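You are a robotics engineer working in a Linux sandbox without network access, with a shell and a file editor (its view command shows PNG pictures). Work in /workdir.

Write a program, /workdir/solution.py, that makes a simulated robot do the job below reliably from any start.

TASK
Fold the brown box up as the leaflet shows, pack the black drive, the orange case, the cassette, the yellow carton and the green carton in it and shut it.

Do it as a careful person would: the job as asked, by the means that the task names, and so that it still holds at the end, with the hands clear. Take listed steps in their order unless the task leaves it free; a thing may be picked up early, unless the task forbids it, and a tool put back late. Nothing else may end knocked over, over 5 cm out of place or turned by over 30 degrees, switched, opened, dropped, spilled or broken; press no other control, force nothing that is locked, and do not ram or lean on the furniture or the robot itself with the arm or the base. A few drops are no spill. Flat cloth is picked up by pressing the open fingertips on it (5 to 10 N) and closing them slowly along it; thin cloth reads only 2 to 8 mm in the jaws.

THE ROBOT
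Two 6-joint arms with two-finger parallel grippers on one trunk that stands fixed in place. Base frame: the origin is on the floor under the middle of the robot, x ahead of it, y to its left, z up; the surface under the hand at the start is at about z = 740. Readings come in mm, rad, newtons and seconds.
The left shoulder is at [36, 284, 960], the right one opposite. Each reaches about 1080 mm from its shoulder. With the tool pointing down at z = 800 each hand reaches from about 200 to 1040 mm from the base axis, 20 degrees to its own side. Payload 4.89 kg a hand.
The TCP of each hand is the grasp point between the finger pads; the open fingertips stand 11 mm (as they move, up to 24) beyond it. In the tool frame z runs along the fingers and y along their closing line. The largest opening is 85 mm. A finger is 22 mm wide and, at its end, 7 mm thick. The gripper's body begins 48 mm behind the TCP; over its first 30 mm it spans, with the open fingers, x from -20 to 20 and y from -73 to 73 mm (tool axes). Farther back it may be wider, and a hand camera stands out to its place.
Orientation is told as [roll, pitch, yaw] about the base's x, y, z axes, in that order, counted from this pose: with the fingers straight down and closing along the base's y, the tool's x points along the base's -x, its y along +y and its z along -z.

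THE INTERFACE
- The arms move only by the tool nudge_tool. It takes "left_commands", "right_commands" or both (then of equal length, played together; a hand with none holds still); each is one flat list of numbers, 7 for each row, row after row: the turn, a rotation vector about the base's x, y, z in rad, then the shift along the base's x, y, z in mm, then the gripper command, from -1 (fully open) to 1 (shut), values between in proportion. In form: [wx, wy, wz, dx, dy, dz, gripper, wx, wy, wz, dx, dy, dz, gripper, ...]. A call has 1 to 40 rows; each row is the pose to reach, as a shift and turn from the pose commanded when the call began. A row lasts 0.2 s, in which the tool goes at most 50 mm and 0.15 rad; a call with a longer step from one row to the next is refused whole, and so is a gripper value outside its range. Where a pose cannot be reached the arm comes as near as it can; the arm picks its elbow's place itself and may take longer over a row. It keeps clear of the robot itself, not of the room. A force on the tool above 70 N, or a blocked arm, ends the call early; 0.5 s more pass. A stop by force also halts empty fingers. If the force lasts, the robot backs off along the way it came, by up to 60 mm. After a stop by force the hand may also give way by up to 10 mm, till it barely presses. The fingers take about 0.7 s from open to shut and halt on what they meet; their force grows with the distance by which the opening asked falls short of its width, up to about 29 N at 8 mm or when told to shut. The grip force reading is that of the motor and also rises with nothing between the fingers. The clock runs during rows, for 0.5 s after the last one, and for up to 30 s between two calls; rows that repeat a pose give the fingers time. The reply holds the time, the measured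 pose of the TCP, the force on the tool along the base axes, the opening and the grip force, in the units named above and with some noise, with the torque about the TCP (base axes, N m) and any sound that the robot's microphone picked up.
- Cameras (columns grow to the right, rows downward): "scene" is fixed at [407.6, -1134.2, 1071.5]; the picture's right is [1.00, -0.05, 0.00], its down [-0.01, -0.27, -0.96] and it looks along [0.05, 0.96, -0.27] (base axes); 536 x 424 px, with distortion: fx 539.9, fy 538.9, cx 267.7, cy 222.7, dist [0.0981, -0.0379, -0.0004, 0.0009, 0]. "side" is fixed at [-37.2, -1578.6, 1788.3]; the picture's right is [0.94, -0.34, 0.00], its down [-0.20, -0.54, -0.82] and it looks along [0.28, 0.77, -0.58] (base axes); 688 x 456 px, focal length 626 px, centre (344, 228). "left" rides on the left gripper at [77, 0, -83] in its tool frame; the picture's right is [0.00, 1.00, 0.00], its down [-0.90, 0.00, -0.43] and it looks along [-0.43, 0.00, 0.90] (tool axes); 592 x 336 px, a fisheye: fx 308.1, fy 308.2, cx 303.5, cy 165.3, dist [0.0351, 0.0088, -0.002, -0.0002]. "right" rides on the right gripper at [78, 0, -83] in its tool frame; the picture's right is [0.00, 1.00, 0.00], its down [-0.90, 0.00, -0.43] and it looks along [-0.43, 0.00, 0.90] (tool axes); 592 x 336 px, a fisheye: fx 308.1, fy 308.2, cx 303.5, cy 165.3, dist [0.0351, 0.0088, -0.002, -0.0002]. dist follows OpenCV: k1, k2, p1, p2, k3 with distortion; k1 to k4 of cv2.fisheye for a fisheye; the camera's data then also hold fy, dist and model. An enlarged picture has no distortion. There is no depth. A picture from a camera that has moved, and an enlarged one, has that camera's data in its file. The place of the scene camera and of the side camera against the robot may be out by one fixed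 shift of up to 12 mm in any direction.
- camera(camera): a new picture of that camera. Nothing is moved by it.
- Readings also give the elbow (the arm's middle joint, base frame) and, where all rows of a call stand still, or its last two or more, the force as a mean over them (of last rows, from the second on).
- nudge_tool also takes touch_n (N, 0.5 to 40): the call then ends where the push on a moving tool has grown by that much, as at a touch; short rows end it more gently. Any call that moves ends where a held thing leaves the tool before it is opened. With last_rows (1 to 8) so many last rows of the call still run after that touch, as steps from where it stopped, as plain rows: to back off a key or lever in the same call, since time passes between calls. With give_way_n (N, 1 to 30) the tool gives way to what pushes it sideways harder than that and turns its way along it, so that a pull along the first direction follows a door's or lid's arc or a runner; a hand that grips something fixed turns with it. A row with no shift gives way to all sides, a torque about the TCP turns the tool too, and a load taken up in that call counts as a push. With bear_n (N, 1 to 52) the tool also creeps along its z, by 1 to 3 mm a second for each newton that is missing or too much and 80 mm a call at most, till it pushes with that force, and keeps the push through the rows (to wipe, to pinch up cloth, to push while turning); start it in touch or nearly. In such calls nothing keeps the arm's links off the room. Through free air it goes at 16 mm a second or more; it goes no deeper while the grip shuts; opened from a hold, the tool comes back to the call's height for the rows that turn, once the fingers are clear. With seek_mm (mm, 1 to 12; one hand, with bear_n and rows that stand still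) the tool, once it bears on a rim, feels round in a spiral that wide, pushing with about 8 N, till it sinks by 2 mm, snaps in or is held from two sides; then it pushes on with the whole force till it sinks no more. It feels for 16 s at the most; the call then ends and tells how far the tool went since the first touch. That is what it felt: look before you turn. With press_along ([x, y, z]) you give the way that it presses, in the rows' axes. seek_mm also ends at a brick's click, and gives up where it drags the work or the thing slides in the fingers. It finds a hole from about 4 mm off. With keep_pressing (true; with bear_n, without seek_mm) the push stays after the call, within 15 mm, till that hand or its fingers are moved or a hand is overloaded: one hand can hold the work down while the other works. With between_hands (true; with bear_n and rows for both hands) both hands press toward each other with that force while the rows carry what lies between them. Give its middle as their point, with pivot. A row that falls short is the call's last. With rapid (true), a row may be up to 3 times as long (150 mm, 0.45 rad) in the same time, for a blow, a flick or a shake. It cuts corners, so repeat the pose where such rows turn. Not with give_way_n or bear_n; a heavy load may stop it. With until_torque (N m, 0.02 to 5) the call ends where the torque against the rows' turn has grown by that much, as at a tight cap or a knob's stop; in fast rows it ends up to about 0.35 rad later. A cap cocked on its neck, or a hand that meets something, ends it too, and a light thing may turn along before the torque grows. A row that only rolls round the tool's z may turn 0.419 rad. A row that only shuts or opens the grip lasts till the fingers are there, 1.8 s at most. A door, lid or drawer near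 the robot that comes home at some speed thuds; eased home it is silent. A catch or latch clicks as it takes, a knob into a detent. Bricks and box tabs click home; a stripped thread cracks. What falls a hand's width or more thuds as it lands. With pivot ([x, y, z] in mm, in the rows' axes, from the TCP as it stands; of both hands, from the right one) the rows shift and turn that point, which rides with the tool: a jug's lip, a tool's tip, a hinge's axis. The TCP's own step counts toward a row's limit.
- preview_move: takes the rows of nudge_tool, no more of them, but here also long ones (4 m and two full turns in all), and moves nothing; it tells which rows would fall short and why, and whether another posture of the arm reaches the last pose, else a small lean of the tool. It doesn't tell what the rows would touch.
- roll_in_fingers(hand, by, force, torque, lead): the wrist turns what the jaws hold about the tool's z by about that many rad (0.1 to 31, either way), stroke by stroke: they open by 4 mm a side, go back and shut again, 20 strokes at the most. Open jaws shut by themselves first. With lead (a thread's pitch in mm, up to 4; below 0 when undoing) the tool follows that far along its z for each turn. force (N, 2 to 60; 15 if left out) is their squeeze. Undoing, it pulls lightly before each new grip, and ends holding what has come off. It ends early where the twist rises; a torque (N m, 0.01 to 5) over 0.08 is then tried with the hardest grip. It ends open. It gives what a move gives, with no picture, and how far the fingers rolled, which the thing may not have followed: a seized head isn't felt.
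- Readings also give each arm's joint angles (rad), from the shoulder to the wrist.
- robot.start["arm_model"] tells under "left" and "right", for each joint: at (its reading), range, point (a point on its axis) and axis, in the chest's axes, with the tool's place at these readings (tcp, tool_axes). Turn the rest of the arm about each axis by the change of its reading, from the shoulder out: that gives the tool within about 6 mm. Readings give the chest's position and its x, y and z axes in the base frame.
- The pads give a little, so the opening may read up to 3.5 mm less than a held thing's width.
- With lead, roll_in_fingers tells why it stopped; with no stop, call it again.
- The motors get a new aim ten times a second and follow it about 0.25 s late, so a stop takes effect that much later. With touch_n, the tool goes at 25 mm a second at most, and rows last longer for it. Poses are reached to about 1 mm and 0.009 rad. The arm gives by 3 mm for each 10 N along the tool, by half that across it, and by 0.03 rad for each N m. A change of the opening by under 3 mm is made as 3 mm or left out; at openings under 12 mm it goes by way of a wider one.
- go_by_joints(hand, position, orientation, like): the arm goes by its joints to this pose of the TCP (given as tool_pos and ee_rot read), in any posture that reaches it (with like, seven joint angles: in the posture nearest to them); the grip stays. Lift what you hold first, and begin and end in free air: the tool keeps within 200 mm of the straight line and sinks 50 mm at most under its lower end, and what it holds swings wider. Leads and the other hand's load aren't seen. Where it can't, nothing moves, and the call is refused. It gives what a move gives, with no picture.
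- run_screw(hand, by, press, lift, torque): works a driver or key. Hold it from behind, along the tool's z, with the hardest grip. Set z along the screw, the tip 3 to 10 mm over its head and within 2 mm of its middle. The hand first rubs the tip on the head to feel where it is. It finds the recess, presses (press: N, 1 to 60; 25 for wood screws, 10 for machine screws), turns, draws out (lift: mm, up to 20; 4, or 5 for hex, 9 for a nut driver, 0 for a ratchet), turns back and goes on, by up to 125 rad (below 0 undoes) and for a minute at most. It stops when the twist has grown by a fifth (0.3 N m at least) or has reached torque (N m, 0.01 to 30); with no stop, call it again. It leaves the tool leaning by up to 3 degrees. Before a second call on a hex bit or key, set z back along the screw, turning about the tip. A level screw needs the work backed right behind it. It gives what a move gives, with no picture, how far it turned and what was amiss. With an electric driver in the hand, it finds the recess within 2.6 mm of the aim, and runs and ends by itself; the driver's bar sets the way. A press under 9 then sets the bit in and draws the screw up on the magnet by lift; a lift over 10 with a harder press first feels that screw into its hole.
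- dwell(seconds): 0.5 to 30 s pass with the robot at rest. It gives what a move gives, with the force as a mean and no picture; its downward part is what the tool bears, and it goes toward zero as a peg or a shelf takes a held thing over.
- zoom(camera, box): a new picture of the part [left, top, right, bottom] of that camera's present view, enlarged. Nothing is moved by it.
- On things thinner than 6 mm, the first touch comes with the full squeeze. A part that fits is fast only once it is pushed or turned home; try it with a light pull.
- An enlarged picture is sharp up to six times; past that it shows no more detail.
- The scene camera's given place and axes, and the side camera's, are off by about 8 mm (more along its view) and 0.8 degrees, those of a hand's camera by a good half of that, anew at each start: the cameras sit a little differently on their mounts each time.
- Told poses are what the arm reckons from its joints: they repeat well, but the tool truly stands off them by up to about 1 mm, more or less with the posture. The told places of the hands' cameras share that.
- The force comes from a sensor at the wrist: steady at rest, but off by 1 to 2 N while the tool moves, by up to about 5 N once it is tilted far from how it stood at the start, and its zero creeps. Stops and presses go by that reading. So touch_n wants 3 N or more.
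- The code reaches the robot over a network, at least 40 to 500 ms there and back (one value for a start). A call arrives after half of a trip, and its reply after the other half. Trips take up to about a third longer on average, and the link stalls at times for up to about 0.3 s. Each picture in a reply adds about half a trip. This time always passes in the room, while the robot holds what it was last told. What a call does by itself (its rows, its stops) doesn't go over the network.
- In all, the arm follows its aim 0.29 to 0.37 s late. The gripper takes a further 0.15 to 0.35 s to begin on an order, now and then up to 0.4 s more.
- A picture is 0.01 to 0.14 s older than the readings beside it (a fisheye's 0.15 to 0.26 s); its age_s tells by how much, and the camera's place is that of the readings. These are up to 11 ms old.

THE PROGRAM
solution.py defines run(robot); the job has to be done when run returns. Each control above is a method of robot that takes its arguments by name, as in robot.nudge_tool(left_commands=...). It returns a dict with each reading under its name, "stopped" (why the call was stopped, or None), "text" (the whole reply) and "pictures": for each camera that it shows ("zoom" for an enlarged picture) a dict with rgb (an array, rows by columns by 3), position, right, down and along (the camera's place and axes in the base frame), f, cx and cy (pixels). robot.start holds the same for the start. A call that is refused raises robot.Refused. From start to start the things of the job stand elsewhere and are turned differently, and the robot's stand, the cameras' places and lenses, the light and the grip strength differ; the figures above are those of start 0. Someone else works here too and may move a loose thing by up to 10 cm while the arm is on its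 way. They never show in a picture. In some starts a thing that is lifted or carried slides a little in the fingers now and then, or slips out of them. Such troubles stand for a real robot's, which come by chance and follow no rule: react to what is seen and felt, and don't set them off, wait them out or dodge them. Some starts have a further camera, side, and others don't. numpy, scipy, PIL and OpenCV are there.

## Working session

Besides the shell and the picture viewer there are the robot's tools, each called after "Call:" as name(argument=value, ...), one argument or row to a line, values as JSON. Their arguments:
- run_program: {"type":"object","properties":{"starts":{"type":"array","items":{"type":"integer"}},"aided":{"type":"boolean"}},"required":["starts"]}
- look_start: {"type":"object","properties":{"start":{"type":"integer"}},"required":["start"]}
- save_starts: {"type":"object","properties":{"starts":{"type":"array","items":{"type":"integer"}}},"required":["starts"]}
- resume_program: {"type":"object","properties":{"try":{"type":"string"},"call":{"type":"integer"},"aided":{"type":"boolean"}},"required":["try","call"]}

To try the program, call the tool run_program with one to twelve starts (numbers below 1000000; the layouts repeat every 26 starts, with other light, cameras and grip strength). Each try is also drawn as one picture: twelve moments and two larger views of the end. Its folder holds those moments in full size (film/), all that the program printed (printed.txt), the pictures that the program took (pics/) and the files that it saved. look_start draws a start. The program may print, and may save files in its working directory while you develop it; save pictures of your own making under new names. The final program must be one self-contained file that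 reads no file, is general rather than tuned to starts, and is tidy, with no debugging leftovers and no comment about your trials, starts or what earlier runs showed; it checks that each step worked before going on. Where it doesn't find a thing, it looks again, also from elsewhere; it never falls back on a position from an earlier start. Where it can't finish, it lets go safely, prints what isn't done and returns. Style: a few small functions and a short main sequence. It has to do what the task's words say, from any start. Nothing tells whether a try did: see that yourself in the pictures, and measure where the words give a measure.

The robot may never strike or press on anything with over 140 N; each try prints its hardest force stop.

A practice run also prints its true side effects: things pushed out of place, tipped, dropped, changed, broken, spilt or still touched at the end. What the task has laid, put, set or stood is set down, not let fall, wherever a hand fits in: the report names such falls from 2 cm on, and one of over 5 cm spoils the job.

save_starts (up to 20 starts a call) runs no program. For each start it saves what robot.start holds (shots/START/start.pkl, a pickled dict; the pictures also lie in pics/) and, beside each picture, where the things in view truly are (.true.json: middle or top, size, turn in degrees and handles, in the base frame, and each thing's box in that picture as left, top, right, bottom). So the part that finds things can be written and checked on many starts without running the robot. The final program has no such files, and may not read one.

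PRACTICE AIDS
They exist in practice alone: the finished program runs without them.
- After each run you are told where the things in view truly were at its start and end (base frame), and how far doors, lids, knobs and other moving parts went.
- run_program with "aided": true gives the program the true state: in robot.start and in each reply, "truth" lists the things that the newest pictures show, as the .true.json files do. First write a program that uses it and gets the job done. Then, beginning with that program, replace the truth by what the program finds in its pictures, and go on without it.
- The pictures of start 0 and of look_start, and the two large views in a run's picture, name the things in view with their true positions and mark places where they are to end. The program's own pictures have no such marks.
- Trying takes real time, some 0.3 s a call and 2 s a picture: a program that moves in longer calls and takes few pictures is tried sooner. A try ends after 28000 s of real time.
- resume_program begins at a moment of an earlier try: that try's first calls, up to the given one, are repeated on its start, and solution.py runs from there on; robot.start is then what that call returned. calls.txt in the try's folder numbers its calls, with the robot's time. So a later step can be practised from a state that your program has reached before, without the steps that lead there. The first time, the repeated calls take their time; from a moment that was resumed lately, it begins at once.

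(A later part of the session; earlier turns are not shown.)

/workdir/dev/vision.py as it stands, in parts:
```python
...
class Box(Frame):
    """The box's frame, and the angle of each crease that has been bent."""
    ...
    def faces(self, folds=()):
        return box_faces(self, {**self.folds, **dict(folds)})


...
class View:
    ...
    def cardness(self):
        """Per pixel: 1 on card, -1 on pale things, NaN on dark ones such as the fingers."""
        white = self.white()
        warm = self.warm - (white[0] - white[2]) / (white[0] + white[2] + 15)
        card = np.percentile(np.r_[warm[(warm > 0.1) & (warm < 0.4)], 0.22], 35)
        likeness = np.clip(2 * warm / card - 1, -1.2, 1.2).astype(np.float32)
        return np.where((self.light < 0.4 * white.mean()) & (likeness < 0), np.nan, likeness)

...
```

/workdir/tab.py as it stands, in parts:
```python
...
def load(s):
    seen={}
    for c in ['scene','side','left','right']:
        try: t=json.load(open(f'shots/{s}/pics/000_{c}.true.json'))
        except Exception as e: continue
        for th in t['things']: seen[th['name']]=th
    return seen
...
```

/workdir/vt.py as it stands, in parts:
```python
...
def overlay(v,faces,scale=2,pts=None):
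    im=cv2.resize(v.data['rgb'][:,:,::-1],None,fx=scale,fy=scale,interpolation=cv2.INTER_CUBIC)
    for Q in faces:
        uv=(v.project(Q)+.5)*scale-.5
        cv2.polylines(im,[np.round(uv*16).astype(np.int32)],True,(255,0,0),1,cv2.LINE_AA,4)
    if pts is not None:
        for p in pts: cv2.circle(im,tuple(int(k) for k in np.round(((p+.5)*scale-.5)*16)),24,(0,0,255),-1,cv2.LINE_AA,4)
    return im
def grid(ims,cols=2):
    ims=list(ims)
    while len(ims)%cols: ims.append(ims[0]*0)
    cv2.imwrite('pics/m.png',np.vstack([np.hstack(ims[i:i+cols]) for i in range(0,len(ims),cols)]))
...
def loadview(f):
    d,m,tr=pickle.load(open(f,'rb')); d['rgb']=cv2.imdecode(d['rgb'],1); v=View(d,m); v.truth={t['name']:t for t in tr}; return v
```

```bash
cd /workdir; for s in 0 6 19 25; do echo "=== $s"; ls runs/029_start$s | grep -v view | tr '\n' ' '; echo; tail -32 runs/029_start$s/log.txt | cut -c1-210; done
```

```text
=== 0
calls.txt film film.png log.txt pics printed.txt solution.py tracks.pkl 
#287 630s find L [ 29.3  74.8 201.8] F[-0.6  0.3  0.4] g0 
  SPOT#288 green carton 0.75 0.73 err [0.5 1.3] -0.2 z0.5
#289 634s see L [ 19.7  30.2 177.9] F[-0.5  0.4  0.7] g0 
  SEE#290 0.97 [] at [ 521.6 -206.4] -12.6 err [ 0.5  0.8 -0.6] e+-=87/88 e++=88/90 s+=88/90 e--=88/nan e-+=88/90 s-=89/90 ri=90/88 in=90/92 fr=88/89 w+=92/nan w-=88/nan fl=48/48 li=-1/nan ba=26/nan
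#291 638s bring_lid L [ 54.5 120.4 139.8] F[-1.5  0.2 -0.1] g0 
#292 640s back_up L [ 54.5 109.6  29.7] F[-1.2  0.8 -0.2] g0 
#293 641s back_up L [54.2 99.3 29.4] F[-1.3  0.7 -0.2] g0 
#294 644s bring_lid R [  55.7 -281.5   31.7] F[0.6 0.6 0.2] g0 
#295 650s bring_lid R [ 55.   10.  138.6] F[ 0.8 -0.9  1.2] g0 li=50
#296 654s bring_lid L [-35.3 149.9 149.9] F[-0.  -0.3  0.5] g85 
#297 656s bring_lid R [55.5 35.  96.6] F[-0.2 -0.5  1.3] g0 li=71
#298 657s act L [-20.5 120.7 137.3] F[-0.4  0.1  0.8] g0 
  SEE#299 0.98 [] at [ 520.7 -206.7] -12.3 err [-1.6  1.  -0.3] e+-=87/90 e++=88/90 s+=88/90 e--=88/nan e-+=88/nan s-=90/nan ri=90/88 in=90/92 fr=89/89 w+=92/93 w-=88/nan fl=47/47 li=71/70 ba=91/nan
#300 660s tuck_flap L [-35.2  69.6  92.9] F[-0.6  0.1  0.5] g85 
#301 661s tuck_flap R [ 56.4  16.  137.4] F[0.2 0.2 0.6] g0 
#302 663s back_up R [ -35.6 -109.7   36.3] F[ 0.1 -0.2  0.5] g0 ba=90
#303 664s back_up R [-35.  -99.2  36.4] F[-0.2 -1.2  0.3] g0 
#304 667s tuck_flap L [-34.8  40.7  79.1] F[-0.9  4.6  2.8] g61 fl=105
#305 669s tuck_flap L [-34.8  44.4  76.9] F[-2.4  4.4  7.8] g66 fl=98 ba=88
    STOP stopped in row 4 (left hand): the held thing left the tool; the commanded pose is now the measured one
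#306 671s tuck_flap L [-35.   46.5  69.2] F[-0.5  2.   1.1] g58 li=80
#307 673s tuck_flap L [-34.7  46.5  67. ] F[0.3 3.8 2.6] g57 fl=92 li=84
#308 674s tuck_flap L [-35.1  55.8  68. ] F[-0.2  0.1 -0.4] g77 
#309 675s tuck_flap L [-35.3  55.9 107.6] F[0.1 0.1 0. ] g77 
#310 677s press_lid L [ -0.2  55.4 110.3] F[ 0.2 -0.1  0.2] g0 
#311 680s press_lid L [-0.1 55.9 53.4] F[-0.2  0.4  1.1] g0 fl=87 li=92
#312 682s press_lid L [ -0.2  55.8 133.3] F[-0.1 -0.  -0.4] g0 
#313 683s act R [ -35.  -139.9   36.5] F[0.3 0.6 0.9] g0 
#314 686s park R [  -0.  -330.8  289.1] F[ 0.1 -0.1  0.1] g0 
#315 688s see L [-53.6  19.8 152.2] F[-0.3 -0.2  0.3] g0 
  SEE#316 0.98 ['li'] at [ 521.8 -206.6] -12.8 err [-1.1 -0.8  0.2] e+-=87/nan e++=88/nan s+=88/nan e--=88/89 e-+=88/90 s-=90/90 ri=90/87 in=90/92 fr=87/90 w+=92/nan w-=88/88 fl=88/87 li=87/92 ba=89/nan
#317 691s park L [  0.2 330.2 289.5] F[-0.   0.5  0.1] g0 
=== 6
calls.txt film film.png log.txt pics printed.txt solution.py tracks.pkl 
    STOP stopped in row 3 (left hand): the held thing left the tool; the commanded pose is now the measured one
#317 793s press_lid L [ -0.5  55.4 136. ] F[-0.5 -0.7  1.8] g45 fl=90 ba=81 li=60
#318 795s act R [ -35.3 -139.3   37.5] F[-0.1 -0.1  1. ] g0 fl=65 li=66
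#319 798s park R [   0.1 -330.2  290.4] F[-0.3 -0.2  0.1] g0 
#320 800s see L [-54.6  19.5 151.9] F[-0.  -0.8  0.5] g0 li=59
  SEE#321 0.33 ['li'] at [ 533.3 -235.3] -16.4 err [-34.1  -7.2  -0.4] e+-=87/nan e++=88/nan s+=88/nan e--=88/89 e-+=88/90 s-=90/90 ri=90/88 in=90/91 fr=89/89 w+=91/nan w-=88/89 fl=88/64 li=91/59 ba=91/nan
    HEARD left hand out of reach, approached as far as the arm can: row 4 (row 4: joint 3 at its end (1 is at the shoulder); short by 7.0 mm and 0.017 rad)
    HEARD left hand out of reach, approached as far as the arm can: row 1 (row 1: joint 3 at its end (1 is at the shoulder); short by 24.0 mm and 0.07 rad)
    HEARD left hand out of reach, approached as far as the arm can: row 1 (row 1: joint 3 at its end (1 is at the shoulder); short by 24.0 mm and 0.07 rad)
    HEARD left hand out of reach, approached as far as the arm can: row 1 (row 1: joint 3 at its end (1 is at the shoulder); short by 24.0 mm and 0.07 rad)
    HEARD left hand out of reach, approached as far as the arm can: row 1 (row 1: joint 3 at its end (1 is at the shoulder); short by 24.0 mm and 0.07 rad)
    HEARD left hand out of reach, approached as far as the arm can: row 1 (row 1: joint 3 at its end (1 is at the shoulder); short by 24.0 mm and 0.07 rad)
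    HEARD left hand out of reach, approached as far as the arm can: row 1 (row 1: joint 3 at its end (1 is at the shoulder); short by 47.0 mm and 0.14 rad)
    HEARD left hand out of reach, approached as far as the arm can: row 1 (row 1: joint 3 at its end (1 is at the shoulder); short by 46.0 mm and 0.122 rad)
    HEARD left hand out of reach, approached as far as the arm can: row 1 (row 1: joint 3 at its end (1 is at the shoulder); short by 46.0 mm and 0.122 rad)
    HEARD left hand out of reach, approached as far as the arm can: row 1 (row 1: joint 3 at its end (1 is at the shoulder); short by 45.0 mm and 0.122 rad)
#331 814s see L [ 14.8  29.4 265.4] F[-0.2 -0.6  0.6] g0 li=42
  SEE#332 0.25 ['li'] at [ 533.3 -235.3] -16.4 err [-34.1  -7.2  -0.4] e+-=87/nan e++=88/nan s+=88/nan e--=88/nan e-+=88/90 s-=90/90 ri=90/88 in=90/91 fr=89/89 w+=91/90 w-=88/89 fl=88/64 li=91/42 ba=91/nan
  SEE#332 0.20 ['li'] at [ 500. -385.] 66.0 err [-161.9    2.3   82. ] e+-=87/nan e++=88/nan s+=88/nan e--=88/nan e-+=88/90 s-=90/90 ri=90/88 in=90/91 fr=89/89 w+=91/90 w-=88/89 fl=88/64 li=91/42 ba=91/nan
    HEARD left hand out of reach, approached as far as the arm can: row 2 (row 2: joint 3 at its end (1 is at the shoulder); short by 37.0 mm and 0.035 rad)
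    HEARD left hand out of reach, approached as far as the arm can: row 1 (row 1: joint 3 at its end (1 is at the shoulder); short by 37.0 mm and 0.035 rad)
    HEARD left hand out of reach, approached as far as the arm can: row 1 (row 1: joint 3 at its end (1 is at the shoulder); short by 36.0 mm and 0.035 rad)
    HEARD left hand out of reach, approached as far as the arm can: row 1 (row 1: joint 3 at its end (1 is at the shoulder); short by 36.0 mm and 0.035 rad)
    HEARD left hand out of reach, approached as far as the arm can: row 1 (row 1: joint 3 at its end (1 is at the shoulder); short by 36.0 mm and 0.035 rad)
    HEARD left hand out of reach, approached as far as the arm can: row 1 (row 1: joint 3 at its end (1 is at the shoulder); short by 36.0 mm and 0.035 rad)
    HEARD left hand out of reach, approached as far as the arm can: row 1 (row 1: joint 3 at its end (1 is at the shoulder); short by 35.0 mm and 0.035 rad)
    HEARD left hand out of reach, approached as far as the arm can: row 1 (row 1: joint 3 at its end (1 is at the shoulder); short by 35.0 mm and 0.035 rad)
    HEARD left hand out of reach, approached as far as the arm can: row 1 (row 1: joint 3 at its end (1 is at the shoulder); short by 35.0 mm and 0.035 rad)
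    HEARD left hand out of reach, approached as far as the arm can: row 1 (row 1: joint 3 at its end (1 is at the shoulder); short by 35.0 mm and 0.035 rad)
    HEARD left hand out of reach, approached as far as the arm can: row 1 (row 1: joint 3 at its end (1 is at the shoulder); short by 34.0 mm and 0.035 rad)
    HEARD left hand out of reach, approached as far as the arm can: row 1 (row 1: joint 3 at its end (1 is at the shoulder); short by 34.0 mm and 0.035 rad)
#344 830s see L [186.9  12.2 266.1] F[-0.7 -0.2  0.5] g0 
=== 19
calls.txt film film.png log.txt pics printed.txt solution.py tracks.pkl 
#294 650s pack L [34.9 50.5 21. ] F[-0.1  0.6  0.6] g77  thing [34.8 51.7 16. ] yaw 0 tilt 0
#295 651s pack L [34.4 50.9 90.5] F[ 0.1  0.3 -0.2] g77  thing [34.8 51.7 16. ] yaw 0 tilt 0
#296 653s find L [ 32.7  74.5 202.2] F[-0.4  1.2  0.7] g0 
  SPOT#297 green carton 0.80 0.80 err [ 0.1 -0.5] 0.5 z0.5
#298 657s see L [ 20.8  30.4 178. ] F[-0.7  1.1  0.7] g0 
  SEE#299 0.84 [] at [ 491.9 -140.5] -6.3 err [-0.  -0.5  0.7] e+-=87/87 e++=88/90 s+=88/90 e--=88/nan e-+=88/90 s-=89/90 ri=90/88 in=90/92 fr=88/89 w+=88/nan w-=90/nan fl=48/47 li=-3/nan ba=25/nan
#300 661s bring_lid L [ 55.5 120.  140.4] F[0.1 0.8 0.3] g0 
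#301 662s back_up L [ 55.8 109.5  30.7] F[-0.1  0.4  0.5] g0 
#302 664s back_up L [56.  98.7 30.9] F[ 0.3  0.8 -0.2] g0 
#303 667s bring_lid R [  55.7 -282.    30.8] F[ 0.3 -0.1 -0.8] g0 
#304 673s bring_lid R [ 55.    9.4 138.6] F[ 0.9 -1.1  0. ] g0 li=50
#305 676s bring_lid L [-34.  150.1 150.1] F[-0.4  0.9  0.1] g85 e+-=90
#306 678s bring_lid R [55.3 34.4 97. ] F[-0.7  0.   1.6] g0 li=70
#307 680s act L [-19.7 120.2 137.7] F[-0.9  0.5  0.4] g0 
  SEE#308 0.99 [] at [ 491.2 -140.9] -6.3 err [-0.6 -1.  -0.3] e+-=87/90 e++=88/90 s+=88/90 e--=88/nan e-+=88/nan s-=90/nan ri=90/88 in=90/92 fr=89/89 w+=88/91 w-=90/nan fl=47/47 li=71/70 ba=91/nan
#309 682s tuck_flap L [-34.4  69.5  93.7] F[0.2 0.3 0. ] g85 
#310 683s tuck_flap R [ 55.8  14.7 136.3] F[-0.6  0.3 -0.6] g0 
#311 685s back_up R [ -35.1 -110.7   36.7] F[-0.3 -0.1  0.4] g0 e--=90 ba=90
#312 686s back_up R [-34.3 -99.3  36.5] F[-0.6 -0.4  0.6] g0 
#313 690s tuck_flap L [-34.4  40.5  79.2] F[1.4 3.5 2.2] g61 fl=106 ba=87
#314 692s tuck_flap L [-34.   43.7  76.9] F[-1.7  3.8  7.6] g66 fl=98 li=74
#315 693s tuck_flap L [-34.3  45.3  69.9] F[1.4 4.3 2.2] g57 li=80
#316 695s tuck_flap L [-34.1  47.   66.2] F[-0.1  4.5  3.5] g57 fl=92 li=84
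#317 696s tuck_flap L [-34.3  56.1  68.1] F[-0.3  0.3  1. ] g77 
#318 698s tuck_flap L [-34.3  56.4 107.6] F[-0.2  1.   0.2] g77 
#319 699s press_lid L [  0.1  55.4 110.5] F[0. 1. 0.] g0 
#320 703s press_lid L [ 0.1 55.3 53.2] F[-0.2  0.7  1.5] g0 fl=87 li=93
#321 704s press_lid L [ -0.2  55.2 133.4] F[-0.3 -0.1 -0.5] g0 
#322 706s act R [ -34.5 -138.9   36.2] F[-0.7  0.8  0. ] g0 
#323 708s park R [   0.1 -330.3  289.6] F[-1.   0.4  1.3] g0 
#324 710s see L [-53.9  19.9 151.6] F[-0.6  0.9 -0.1] g0 
  SEE#325 0.99 ['li'] at [ 492.  -141.1] -6.6 err [-0.9 -1.2  0.4] e+-=87/nan e++=88/nan s+=88/nan e--=88/89 e-+=88/90 s-=90/90 ri=90/87 in=90/92 fr=87/90 w+=88/nan w-=90/90 fl=88/87 li=68/93 ba=88/nan
=== 25
calls.txt film film.png log.txt pics printed.txt solution.py tracks.pkl 
#274 639s find L [ 42.6  73.1 201.8] F[ 0.1  0.2 -0.1] g0 
  SPOT#275 green carton 0.87 0.82 err [-1.9 -0.5] 0.7 z0.5
#276 644s see L [ 19.8  29.5 178. ] F[-0.   0.7  0.5] g0 
  SEE#277 0.90 [] at [ 590.5 -204.2] 17.9 err [-2.1 -1.7 -0.1] e+-=88/87 e++=88/90 s+=88/90 e--=88/nan e-+=88/90 s-=89/90 ri=90/91 in=90/89 fr=88/89 w+=90/nan w-=90/nan fl=47/47 li=-3/nan ba=26/nan
#278 648s bring_lid L [ 55.4 119.9 140.1] F[-1.2 -0.   0.1] g0 
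#279 649s back_up L [ 55.1 109.4  30.1] F[-0.9  0.3  0.4] g0 
#280 650s back_up L [55.4 98.2 30.2] F[-0.7  1.4  0.9] g0 
#281 654s bring_lid R [  54.4 -280.8   31.9] F[-2.4 -0.2 -0.5] g0 
#282 659s bring_lid R [ 54.9  10.7 139.3] F[-1.3 -1.2  0.4] g0 li=49
#283 663s bring_lid L [-34.6 149.6 150.2] F[0.6 0.2 0.1] g85 e+-=90
#284 665s bring_lid R [54.5 35.3 97.4] F[-1.4 -0.9  1.2] g0 li=70
#285 667s act L [-19.8 119.9 137.7] F[-0.5  0.4  0.5] g0 
  SEE#286 0.97 [] at [ 591.  -203.9] 17.9 err [-1.2 -0.6 -0.1] e+-=88/90 e++=88/90 s+=88/90 e--=88/nan e-+=88/nan s-=90/nan ri=90/90 in=90/89 fr=88/89 w+=90/92 w-=90/nan fl=46/46 li=71/70 ba=90/nan
#287 669s tuck_flap L [-34.5  69.   93.5] F[ 0.3 -0.1  0.6] g85 
#288 670s tuck_flap R [ 54.2  15.7 136.8] F[-1.1 -0.2 -1. ] g0 
#289 672s back_up R [ -35.2 -109.1   36.8] F[-0.6 -0.5 -0.7] g0 e--=90 ba=90
#290 673s back_up R [-34.9 -98.1  36.9] F[-0.8 -0.2 -0.1] g0 
#291 677s tuck_flap L [-34.9  40.1  79.7] F[-0.9  4.2  4.2] g60 fl=106 ba=87 in=89
#292 679s tuck_flap L [-34.5  43.   77.9] F[-1.   3.2  8.4] g64 fl=100 li=73
    STOP stopped in row 4 (left hand): the held thing left the tool; the commanded pose is now the measured one
#293 681s tuck_flap L [-35.   44.5  70.1] F[0.7 0.5 1.7] g60 li=79
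    STOP stopped in row 4 (left hand): the held thing left the tool; the commanded pose is now the measured one
#294 682s tuck_flap L [-34.8  46.8  66.1] F[0.5 0.7 2.9] g58 fl=96 li=84
#295 684s tuck_flap L [-35.1  56.6  68.6] F[-0.5 -2.1  1.9] g78 fl=92
#296 685s tuck_flap L [-35.2  56.6 107.5] F[-0.1  0.   0.1] g77 
#297 686s press_lid L [ -0.2  54.9 110.5] F[0.3 0.2 0.3] g0 
#298 690s press_lid L [-0.  55.2 53.4] F[0.4 0.2 1.7] g0 fl=86 li=92
#299 691s press_lid L [  0.   55.3 133.1] F[ 0.1 -0.   0.1] g0 
#300 693s act R [ -34.4 -138.6   37.3] F[-0.5  0.4 -0.2] g0 
#301 696s park R [  -0.6 -329.1  289.7] F[-0.2 -0.3 -0.5] g0 
#302 698s see L [-54.2  19.9 152.4] F[ 0.4 -0.1  0.2] g0 
  SEE#303 0.99 ['li'] at [ 590.1 -204. ] 17.5 err [-2.7 -2.3  0.5] e+-=88/nan e++=88/nan s+=88/nan e--=88/89 e-+=88/90 s-=90/90 ri=90/90 in=90/90 fr=87/90 w+=90/nan w-=90/90 fl=88/86 li=80/92 ba=88/nan
```

```bash
cd /workdir; cat vt.py; cat dry.py
```

```text
import numpy as np, cv2, json, sys, glob
exec(open('dev/motion.py').read()); exec(open('dev/vision.py').read()); exec(open('dev/fold.py').read())
from lib import loadpic
def overlay(v,faces,scale=2,pts=None):
    im=cv2.resize(v.data['rgb'][:,:,::-1],None,fx=scale,fy=scale,interpolation=cv2.INTER_CUBIC)
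    for Q in faces:
        uv=(v.project(Q)+.5)*scale-.5
        cv2.polylines(im,[np.round(uv*16).astype(np.int32)],True,(255,0,0),1,cv2.LINE_AA,4)
    if pts is not None:
        for p in pts: cv2.circle(im,tuple(int(k) for k in np.round(((p+.5)*scale-.5)*16)),24,(0,0,255),-1,cv2.LINE_AA,4)
    return im
def grid(ims,cols=2):
    ims=list(ims)
    while len(ims)%cols: ims.append(ims[0]*0)
    cv2.imwrite('pics/m.png',np.vstack([np.hstack(ims[i:i+cols]) for i in range(0,len(ims),cols)]))
np.set_printoptions(precision=2,suppress=True,linewidth=170)
import pickle
exec(open('dev/pack.py').read())
def loadview(f):
    d,m,tr=pickle.load(open(f,'rb')); d['rgb']=cv2.imdecode(d['rgb'],1); v=View(d,m); v.truth={t['name']:t for t in tr}; return v
"""Dry run: the program's moves against a model of the arms' reach, with the truth for vision."""
exec(open('vt.py').read()); exec(open('dev/close.py').read())
from tab import load
def margins(h,P):
    w=P.p-242*P.R[:,2]; d=(w-SHOULDER[h])[:2]; r=np.hypot(*d)
    a=np.arctan2(d[1],d[0])+OWN_SIDE[h][1]*np.arcsin(min(1,133/r)); u=vec(np.cos(a),np.sin(a),0); n=np.cross(Z,u)
    z5=unit(np.cross(P.R[:,2],n)); z5*=np.sign(z5@u)
    p4=w-100*z5-SHOULDER[h]-960*Z; ru=p4@u
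    far=821-np.hypot(ru,p4[2]); near=np.hypot(ru,max(0,p4[2]-50))-143
    half=45+18*P.gap/85
    body=min((P.p+P.R@vec(i*20,j*half,-30))[0] for i in(-1,1) for j in(-1,1))-(175 if P.p[2]<830 else 0)
    return far,near,body
class Fake:
    def __init__(s): s.now={h+k:v for h in HANDS for k,v in(('_tool_pos',[600,300*OWN_SIDE[h][1],1000]),('_ee_rot',[0,0,0]),('_finger_gap',85),('_contact_force',[0,0,0]))}
    def dwell(s,**k): return s.now
    def camera(s,camera): return {'pictures':{camera:None}}
W={}
def move(s,h,*path,speed=240,rest=0,**o):
    f=sys._getframe(1); via=''
    while f.f_code.co_name in('travel','lift','bear','look','see'): via='/'+f.f_code.co_name; f=f.f_back
    rows=[s.aim[h]]
    for g in path: rows+=rows[-1].steps_to(g,240)
    for q in rows[1:]:
        for k,m in zip(('far','near','body'),margins(h,q)):
            key=f.f_code.co_name+via+':'+h[0]+':'+k; W[key]=min(W.get(key,99),m)
    s.aim[h]=rows[-1]; s.now['left_finger_gap']=CUR.width if CUR else 0
    return False
Rig.move=move; Rig.resync=lambda s,h:None
_View=View; CUR=None
def track_box(v,B,watch):
    for n in watch: B.folds[n]={'front':88,'back':30,'flap':40,'lid':91}.get(n,88)
    return True
_prise=prise
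def prise(*a): _prise(*a); return True
def spot_box(v,f): return 1,TRUE
def fit(v,l,m,p,*a): return np.array(p,float),1
def spot_thing(v,th):
    global CUR; CUR=th; return AT[th.name]
_lower=lower
def lower(rig,th,frame,lean): AT[th.name]=frame; return _lower(rig,th,frame,lean)
_best=best_place
def best_place(B,room,fingers,work):
    F=_best(B,room,fingers,work)
    pts=B.local(np.concatenate(B.faces()))[:,:2]; pts=pts[(pts[:,0]>-50)|(pts[:,1]>100)]
    if np.linalg.norm(F.world((0,-200,0))-B.world((0,-200,0)))<5:
        LOG.append(f"[{B.o[0]:.0f},{B.o[1]:.0f},{B.yaw:.0f} o{room(B.world(pts@(X,Y))).min():.0f} f{room(B.world(np.array(fingers)@(X,Y))).min():.0f} s{max(strain(h,B.world(np.array(work[h])@(X,Y))).max() for h in HANDS):.0f}]")
        SN.append([f.copy() for f in B.faces()])
    return F
class Dummy:
    def __init__(s,*a): pass
    def cardness(s): return None
ims=[]
for s in map(int,sys.argv[1:]) if sys.argv[1:] else range(26):
    t=load(s); b=t['brown box']; TRUE=(*b['centre'][:2],b['yaw']%360-180); W.clear(); LOG=[]; SN=[]
    AT={th.name:Frame(*t[th.name]['centre'][:2],t[th.name]['yaw']+90,744) for th in THINGS}
    fs=sorted(glob.glob(f'runs/*_start{s}/view*survey*.pkl'))[-7:]
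    View=_View; room=map_room(Box(*TRUE),[loadview(f) for f in fs]) if fs else lambda p:np.full(len(p),99.)
    View=Dummy; rig=Rig(Fake()); B,_,_=survey(rig); fold(rig,B,room); pack_all(rig,B); shut(rig,B); park(rig,B,'left')
    print(s,'' if fs else '(no map)',*LOG,{k:round(v) for k,v in W.items() if v<4})
    if fs:
        g=level(TABLE,3); im=cv2.cvtColor(np.uint8(255*(room(g.reshape(-1,3)[:32000*1]) [0]>-1))*np.ones(g.shape[:2],np.uint8),8)
        for i in range(len(g)): im[i][room(g[i])<1]=0
        for faces,col in zip(SN,((0,160,255),(0,200,0),(255,0,0))):
            for f in faces: cv2.polylines(im,[np.round((f[:,1::-1]-(-800,100))/3).astype(np.int32)],True,col)
        im=im[::-1,::-1][40:,60:400].copy(); cv2.putText(im,str(s),(3,20),0,.7,(0,0,255),2); ims.append(im)
if ims: grid(ims,4)
```

```bash
cd /workdir; grep -n "SPOT#.*green" runs/029_start6/log.txt | tail -3; tail -62 runs/029_start6/log.txt | head -34 | cut -c1-230
```

```text
285:  SPOT#281 green carton 0.80 1.00 err [1.1 0.4] -0.1 z-0.5
287:  SPOT#283 green carton 0.86 0.96 err [0.8 0.2] -0.3 z-0.8
297:  SPOT#293 green carton 0.73 0.79 err [-0. -0.] 0.3 z0.5
#287 721s take L [-180.9  315.2   43. ] F[ 0.2 -0.3 -0.5] g68  thing [-180.6  314.6   42. ] yaw 31 tilt 0
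#288 725s lower L [35.5 50.2 79.3] F[-0.2 -0.2  0. ] g68  thing [35.2 49.2 79. ] yaw -0 tilt 0
#289 729s lower L [34.9 50.8 17.3] F[ 0.2 -0.6  0.2] g68  thing [34.9 50.1 17. ] yaw -0 tilt 0
#290 731s pack L [34.9 50.8 20.1] F[ 0.1 -0.5  0.6] g76  thing [34.9 50.1 16. ] yaw -0 tilt 0
#291 733s pack L [34.8 50.5 90.5] F[ 0.2 -0.2 -0.2] g76  thing [34.9 50.1 16. ] yaw -0 tilt 0
#292 735s find L [ 28.6  74.  202.1] F[-0.3 -0.2  0.3] g0 
  SPOT#293 green carton 0.73 0.79 err [-0. -0.] 0.3 z0.5
#294 740s see L [ 20.1  29.7 177.3] F[ 0.2 -0.6  0.6] g0 
  SEE#295 0.85 [] at [ 534.3 -235. ] -16.6 err [0.3 0.1 0.4] e+-=87/88 e++=88/90 s+=88/90 e--=88/nan e-+=88/90 s-=89/90 ri=90/88 in=90/91 fr=88/89 w+=91/nan w-=88/nan fl=49/48 li=-1/nan ba=26/nan
#296 744s bring_lid L [ 55.5 120.  139.5] F[-0.4 -1.   0.7] g0 
#297 746s back_up L [ 55.2 110.2  30.9] F[-0.7 -0.6  1. ] g0 
#298 747s back_up L [55.5 98.  30.3] F[-0.4 -0.2  0.6] g0 
#299 751s bring_lid R [  55.3 -282.3   32.7] F[0.3 0.1 2.6] g0 
#300 757s bring_lid R [ 55.2   9.9 140.1] F[ 0.2 -0.9  2.6] g0 li=49
#301 760s bring_lid L [-35.2 150.  149.9] F[-0.  -0.2 -0.2] g85 
#302 762s bring_lid R [55.5 34.3 98.1] F[ 0.6 -0.3  3. ] g0 li=70
#303 764s act L [-20.  120.  137.3] F[-0.  -0.6  0.8] g0 
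  SEE#304 0.95 [] at [ 533.3 -235.3] -16.4 err [-1.6 -0.8 -0.4] e+-=87/90 e++=88/90 s+=88/90 e--=88/nan e-+=88/nan s-=90/nan ri=90/88 in=90/91 fr=89/89 w+=91/92 w-=88/nan fl=48/48 li=70/70 ba=91/nan
#305 768s tuck_flap L [-34.9  69.4  93.4] F[ 0.  -0.1  0.3] g85 
#306 769s tuck_flap R [ 56.4  14.8 137.9] F[-0.2  0.3  1.5] g0 
#307 771s back_up R [ -35.1 -110.7   37.7] F[-0.2  0.4  1.2] g0 ba=90
#308 772s back_up R [-34.7 -99.4  37.5] F[-0.4 -0.4  1.2] g0 
#309 776s tuck_flap L [-34.3  39.5  81. ] F[-0.6  0.3  4.7] g64 fl=102
#310 778s tuck_flap L [-34.3  43.7  76.6] F[-1.   0.5  6.9] g66 fl=99
#311 780s tuck_flap L [-34.1  44.8  80.5] F[-3.2  3.5 15.2] g70 fl=91 ba=87 OFF 9
#312 781s tuck_flap L [-33.6  46.9  80. ] F[-0.9  3.7 12.6] g85 fl=74 li=74
#313 783s tuck_flap L [-32.9  54.7  81.8] F[-1.8  3.9 18.7] g85 fl=58 OFF 11
#314 785s tuck_flap L [-34.5  56.5 108.3] F[ 1.2 -0.7  1.5] g78 fl=74 li=63
#315 788s press_lid L [  0.2  52.7 122.1] F[-1.5 -1.7  6.7] g68 fl=90 li=56
#316 792s press_lid L [ 0.5 54.5 67. ] F[ 0.1 -1.   7.3] g79 fl=116 li=74
    STOP stopped in row 3 (left hand): the held thing left the tool; the commanded pose is now the measured one
#317 793s press_lid L [ -0.5  55.4 136. ] F[-0.5 -0.7  1.8] g45 fl=90 ba=81 li=60
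#318 795s act R [ -35.3 -139.3   37.5] F[-0.1 -0.1  1. ] g0 fl=65 li=66
#319 798s park R [   0.1 -330.2  290.4] F[-0.3 -0.2  0.1] g0 
```

View /workdir/runs/029_start19/film.png

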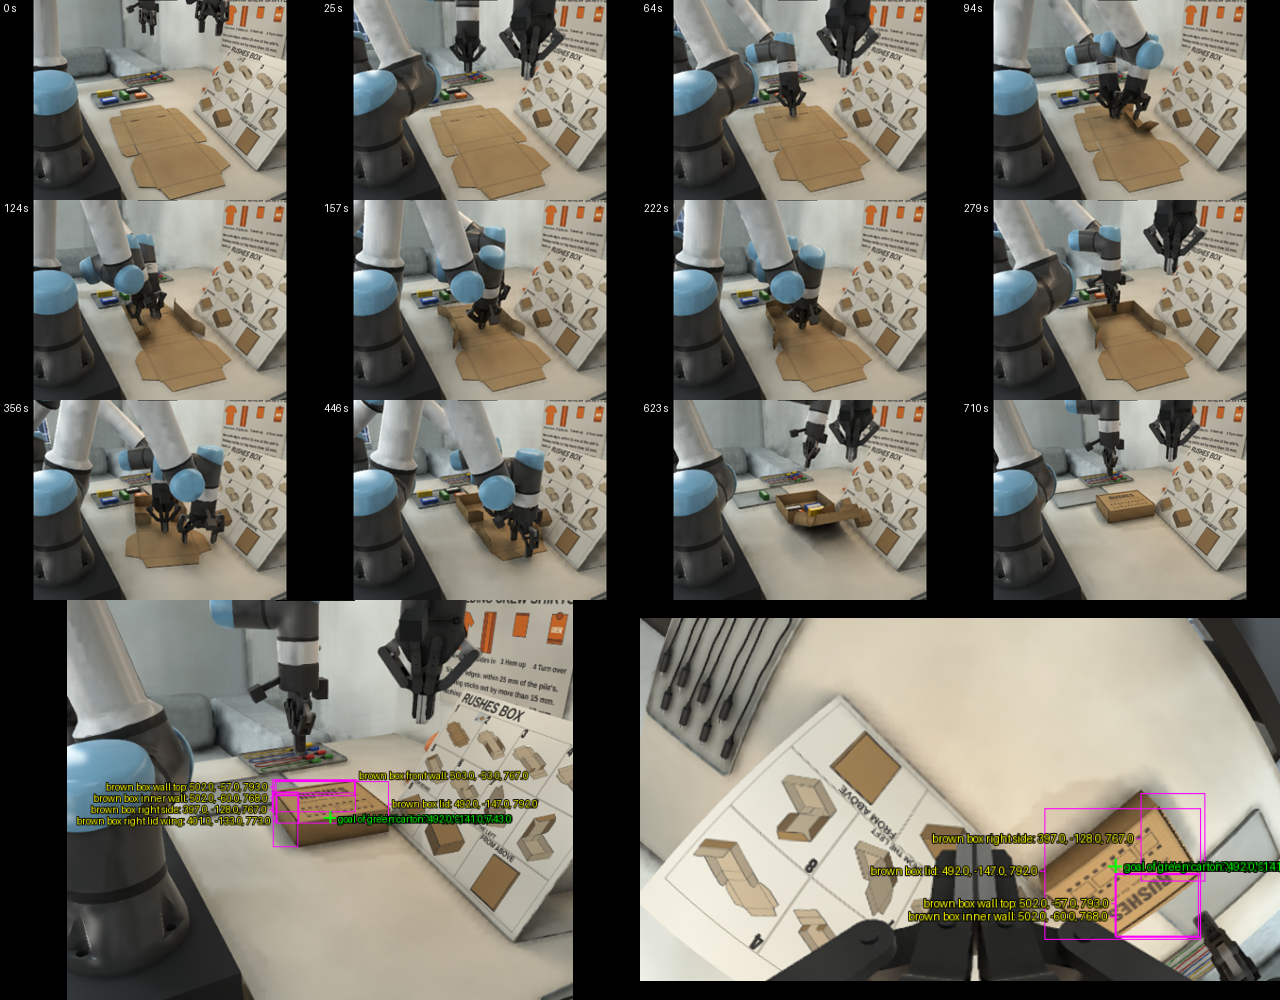

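```bash
cd /workdir; cat > t_shut.py <<'E'
exec(open('vt.py').read())
ims=[]
for s,n in ((19,325),(25,303),(0,316),(6,321)):
    v=loadview(f'runs/029_start{s}/view{n}_box.pkl')
    tr=[t for t in pickle.load(open(f'runs/029_start{s}/tracks.pkl','rb')) if t[0]==n][0]
    B=Box(*tr[1][0]); B.folds=tr[1][1]
    ims.append(overlay(v,B.faces(),1))
    c=np.nan_to_num(v.cardness()); ims.append(cv2.cvtColor(np.uint8(np.clip(c*100+128,0,255)),8))
grid(ims,2)
E
python3 t_shut.py; head -5 runs/029_start6/calls.txt | cut -c1-150; sed -n 300,312p runs/029_start6/calls.txt | cut -c1-120
```

```text
1 1.2 s dwell
2 2.9 s nudge_tool
3 4.6 s nudge_tool
4 6.6 s nudge_tool
5 9.4 s nudge_tool
300 756.6 s nudge_tool
301 760.4 s nudge_tool
302 762.3 s nudge_tool
303 764.5 s nudge_tool
304 764.9 s camera
305 767.5 s nudge_tool
306 768.7 s nudge_tool
307 770.9 s nudge_tool
308 772.4 s nudge_tool
309 776.0 s nudge_tool
310 777.6 s nudge_tool
311 779.5 s nudge_tool
312 781.4 s nudge_tool
```

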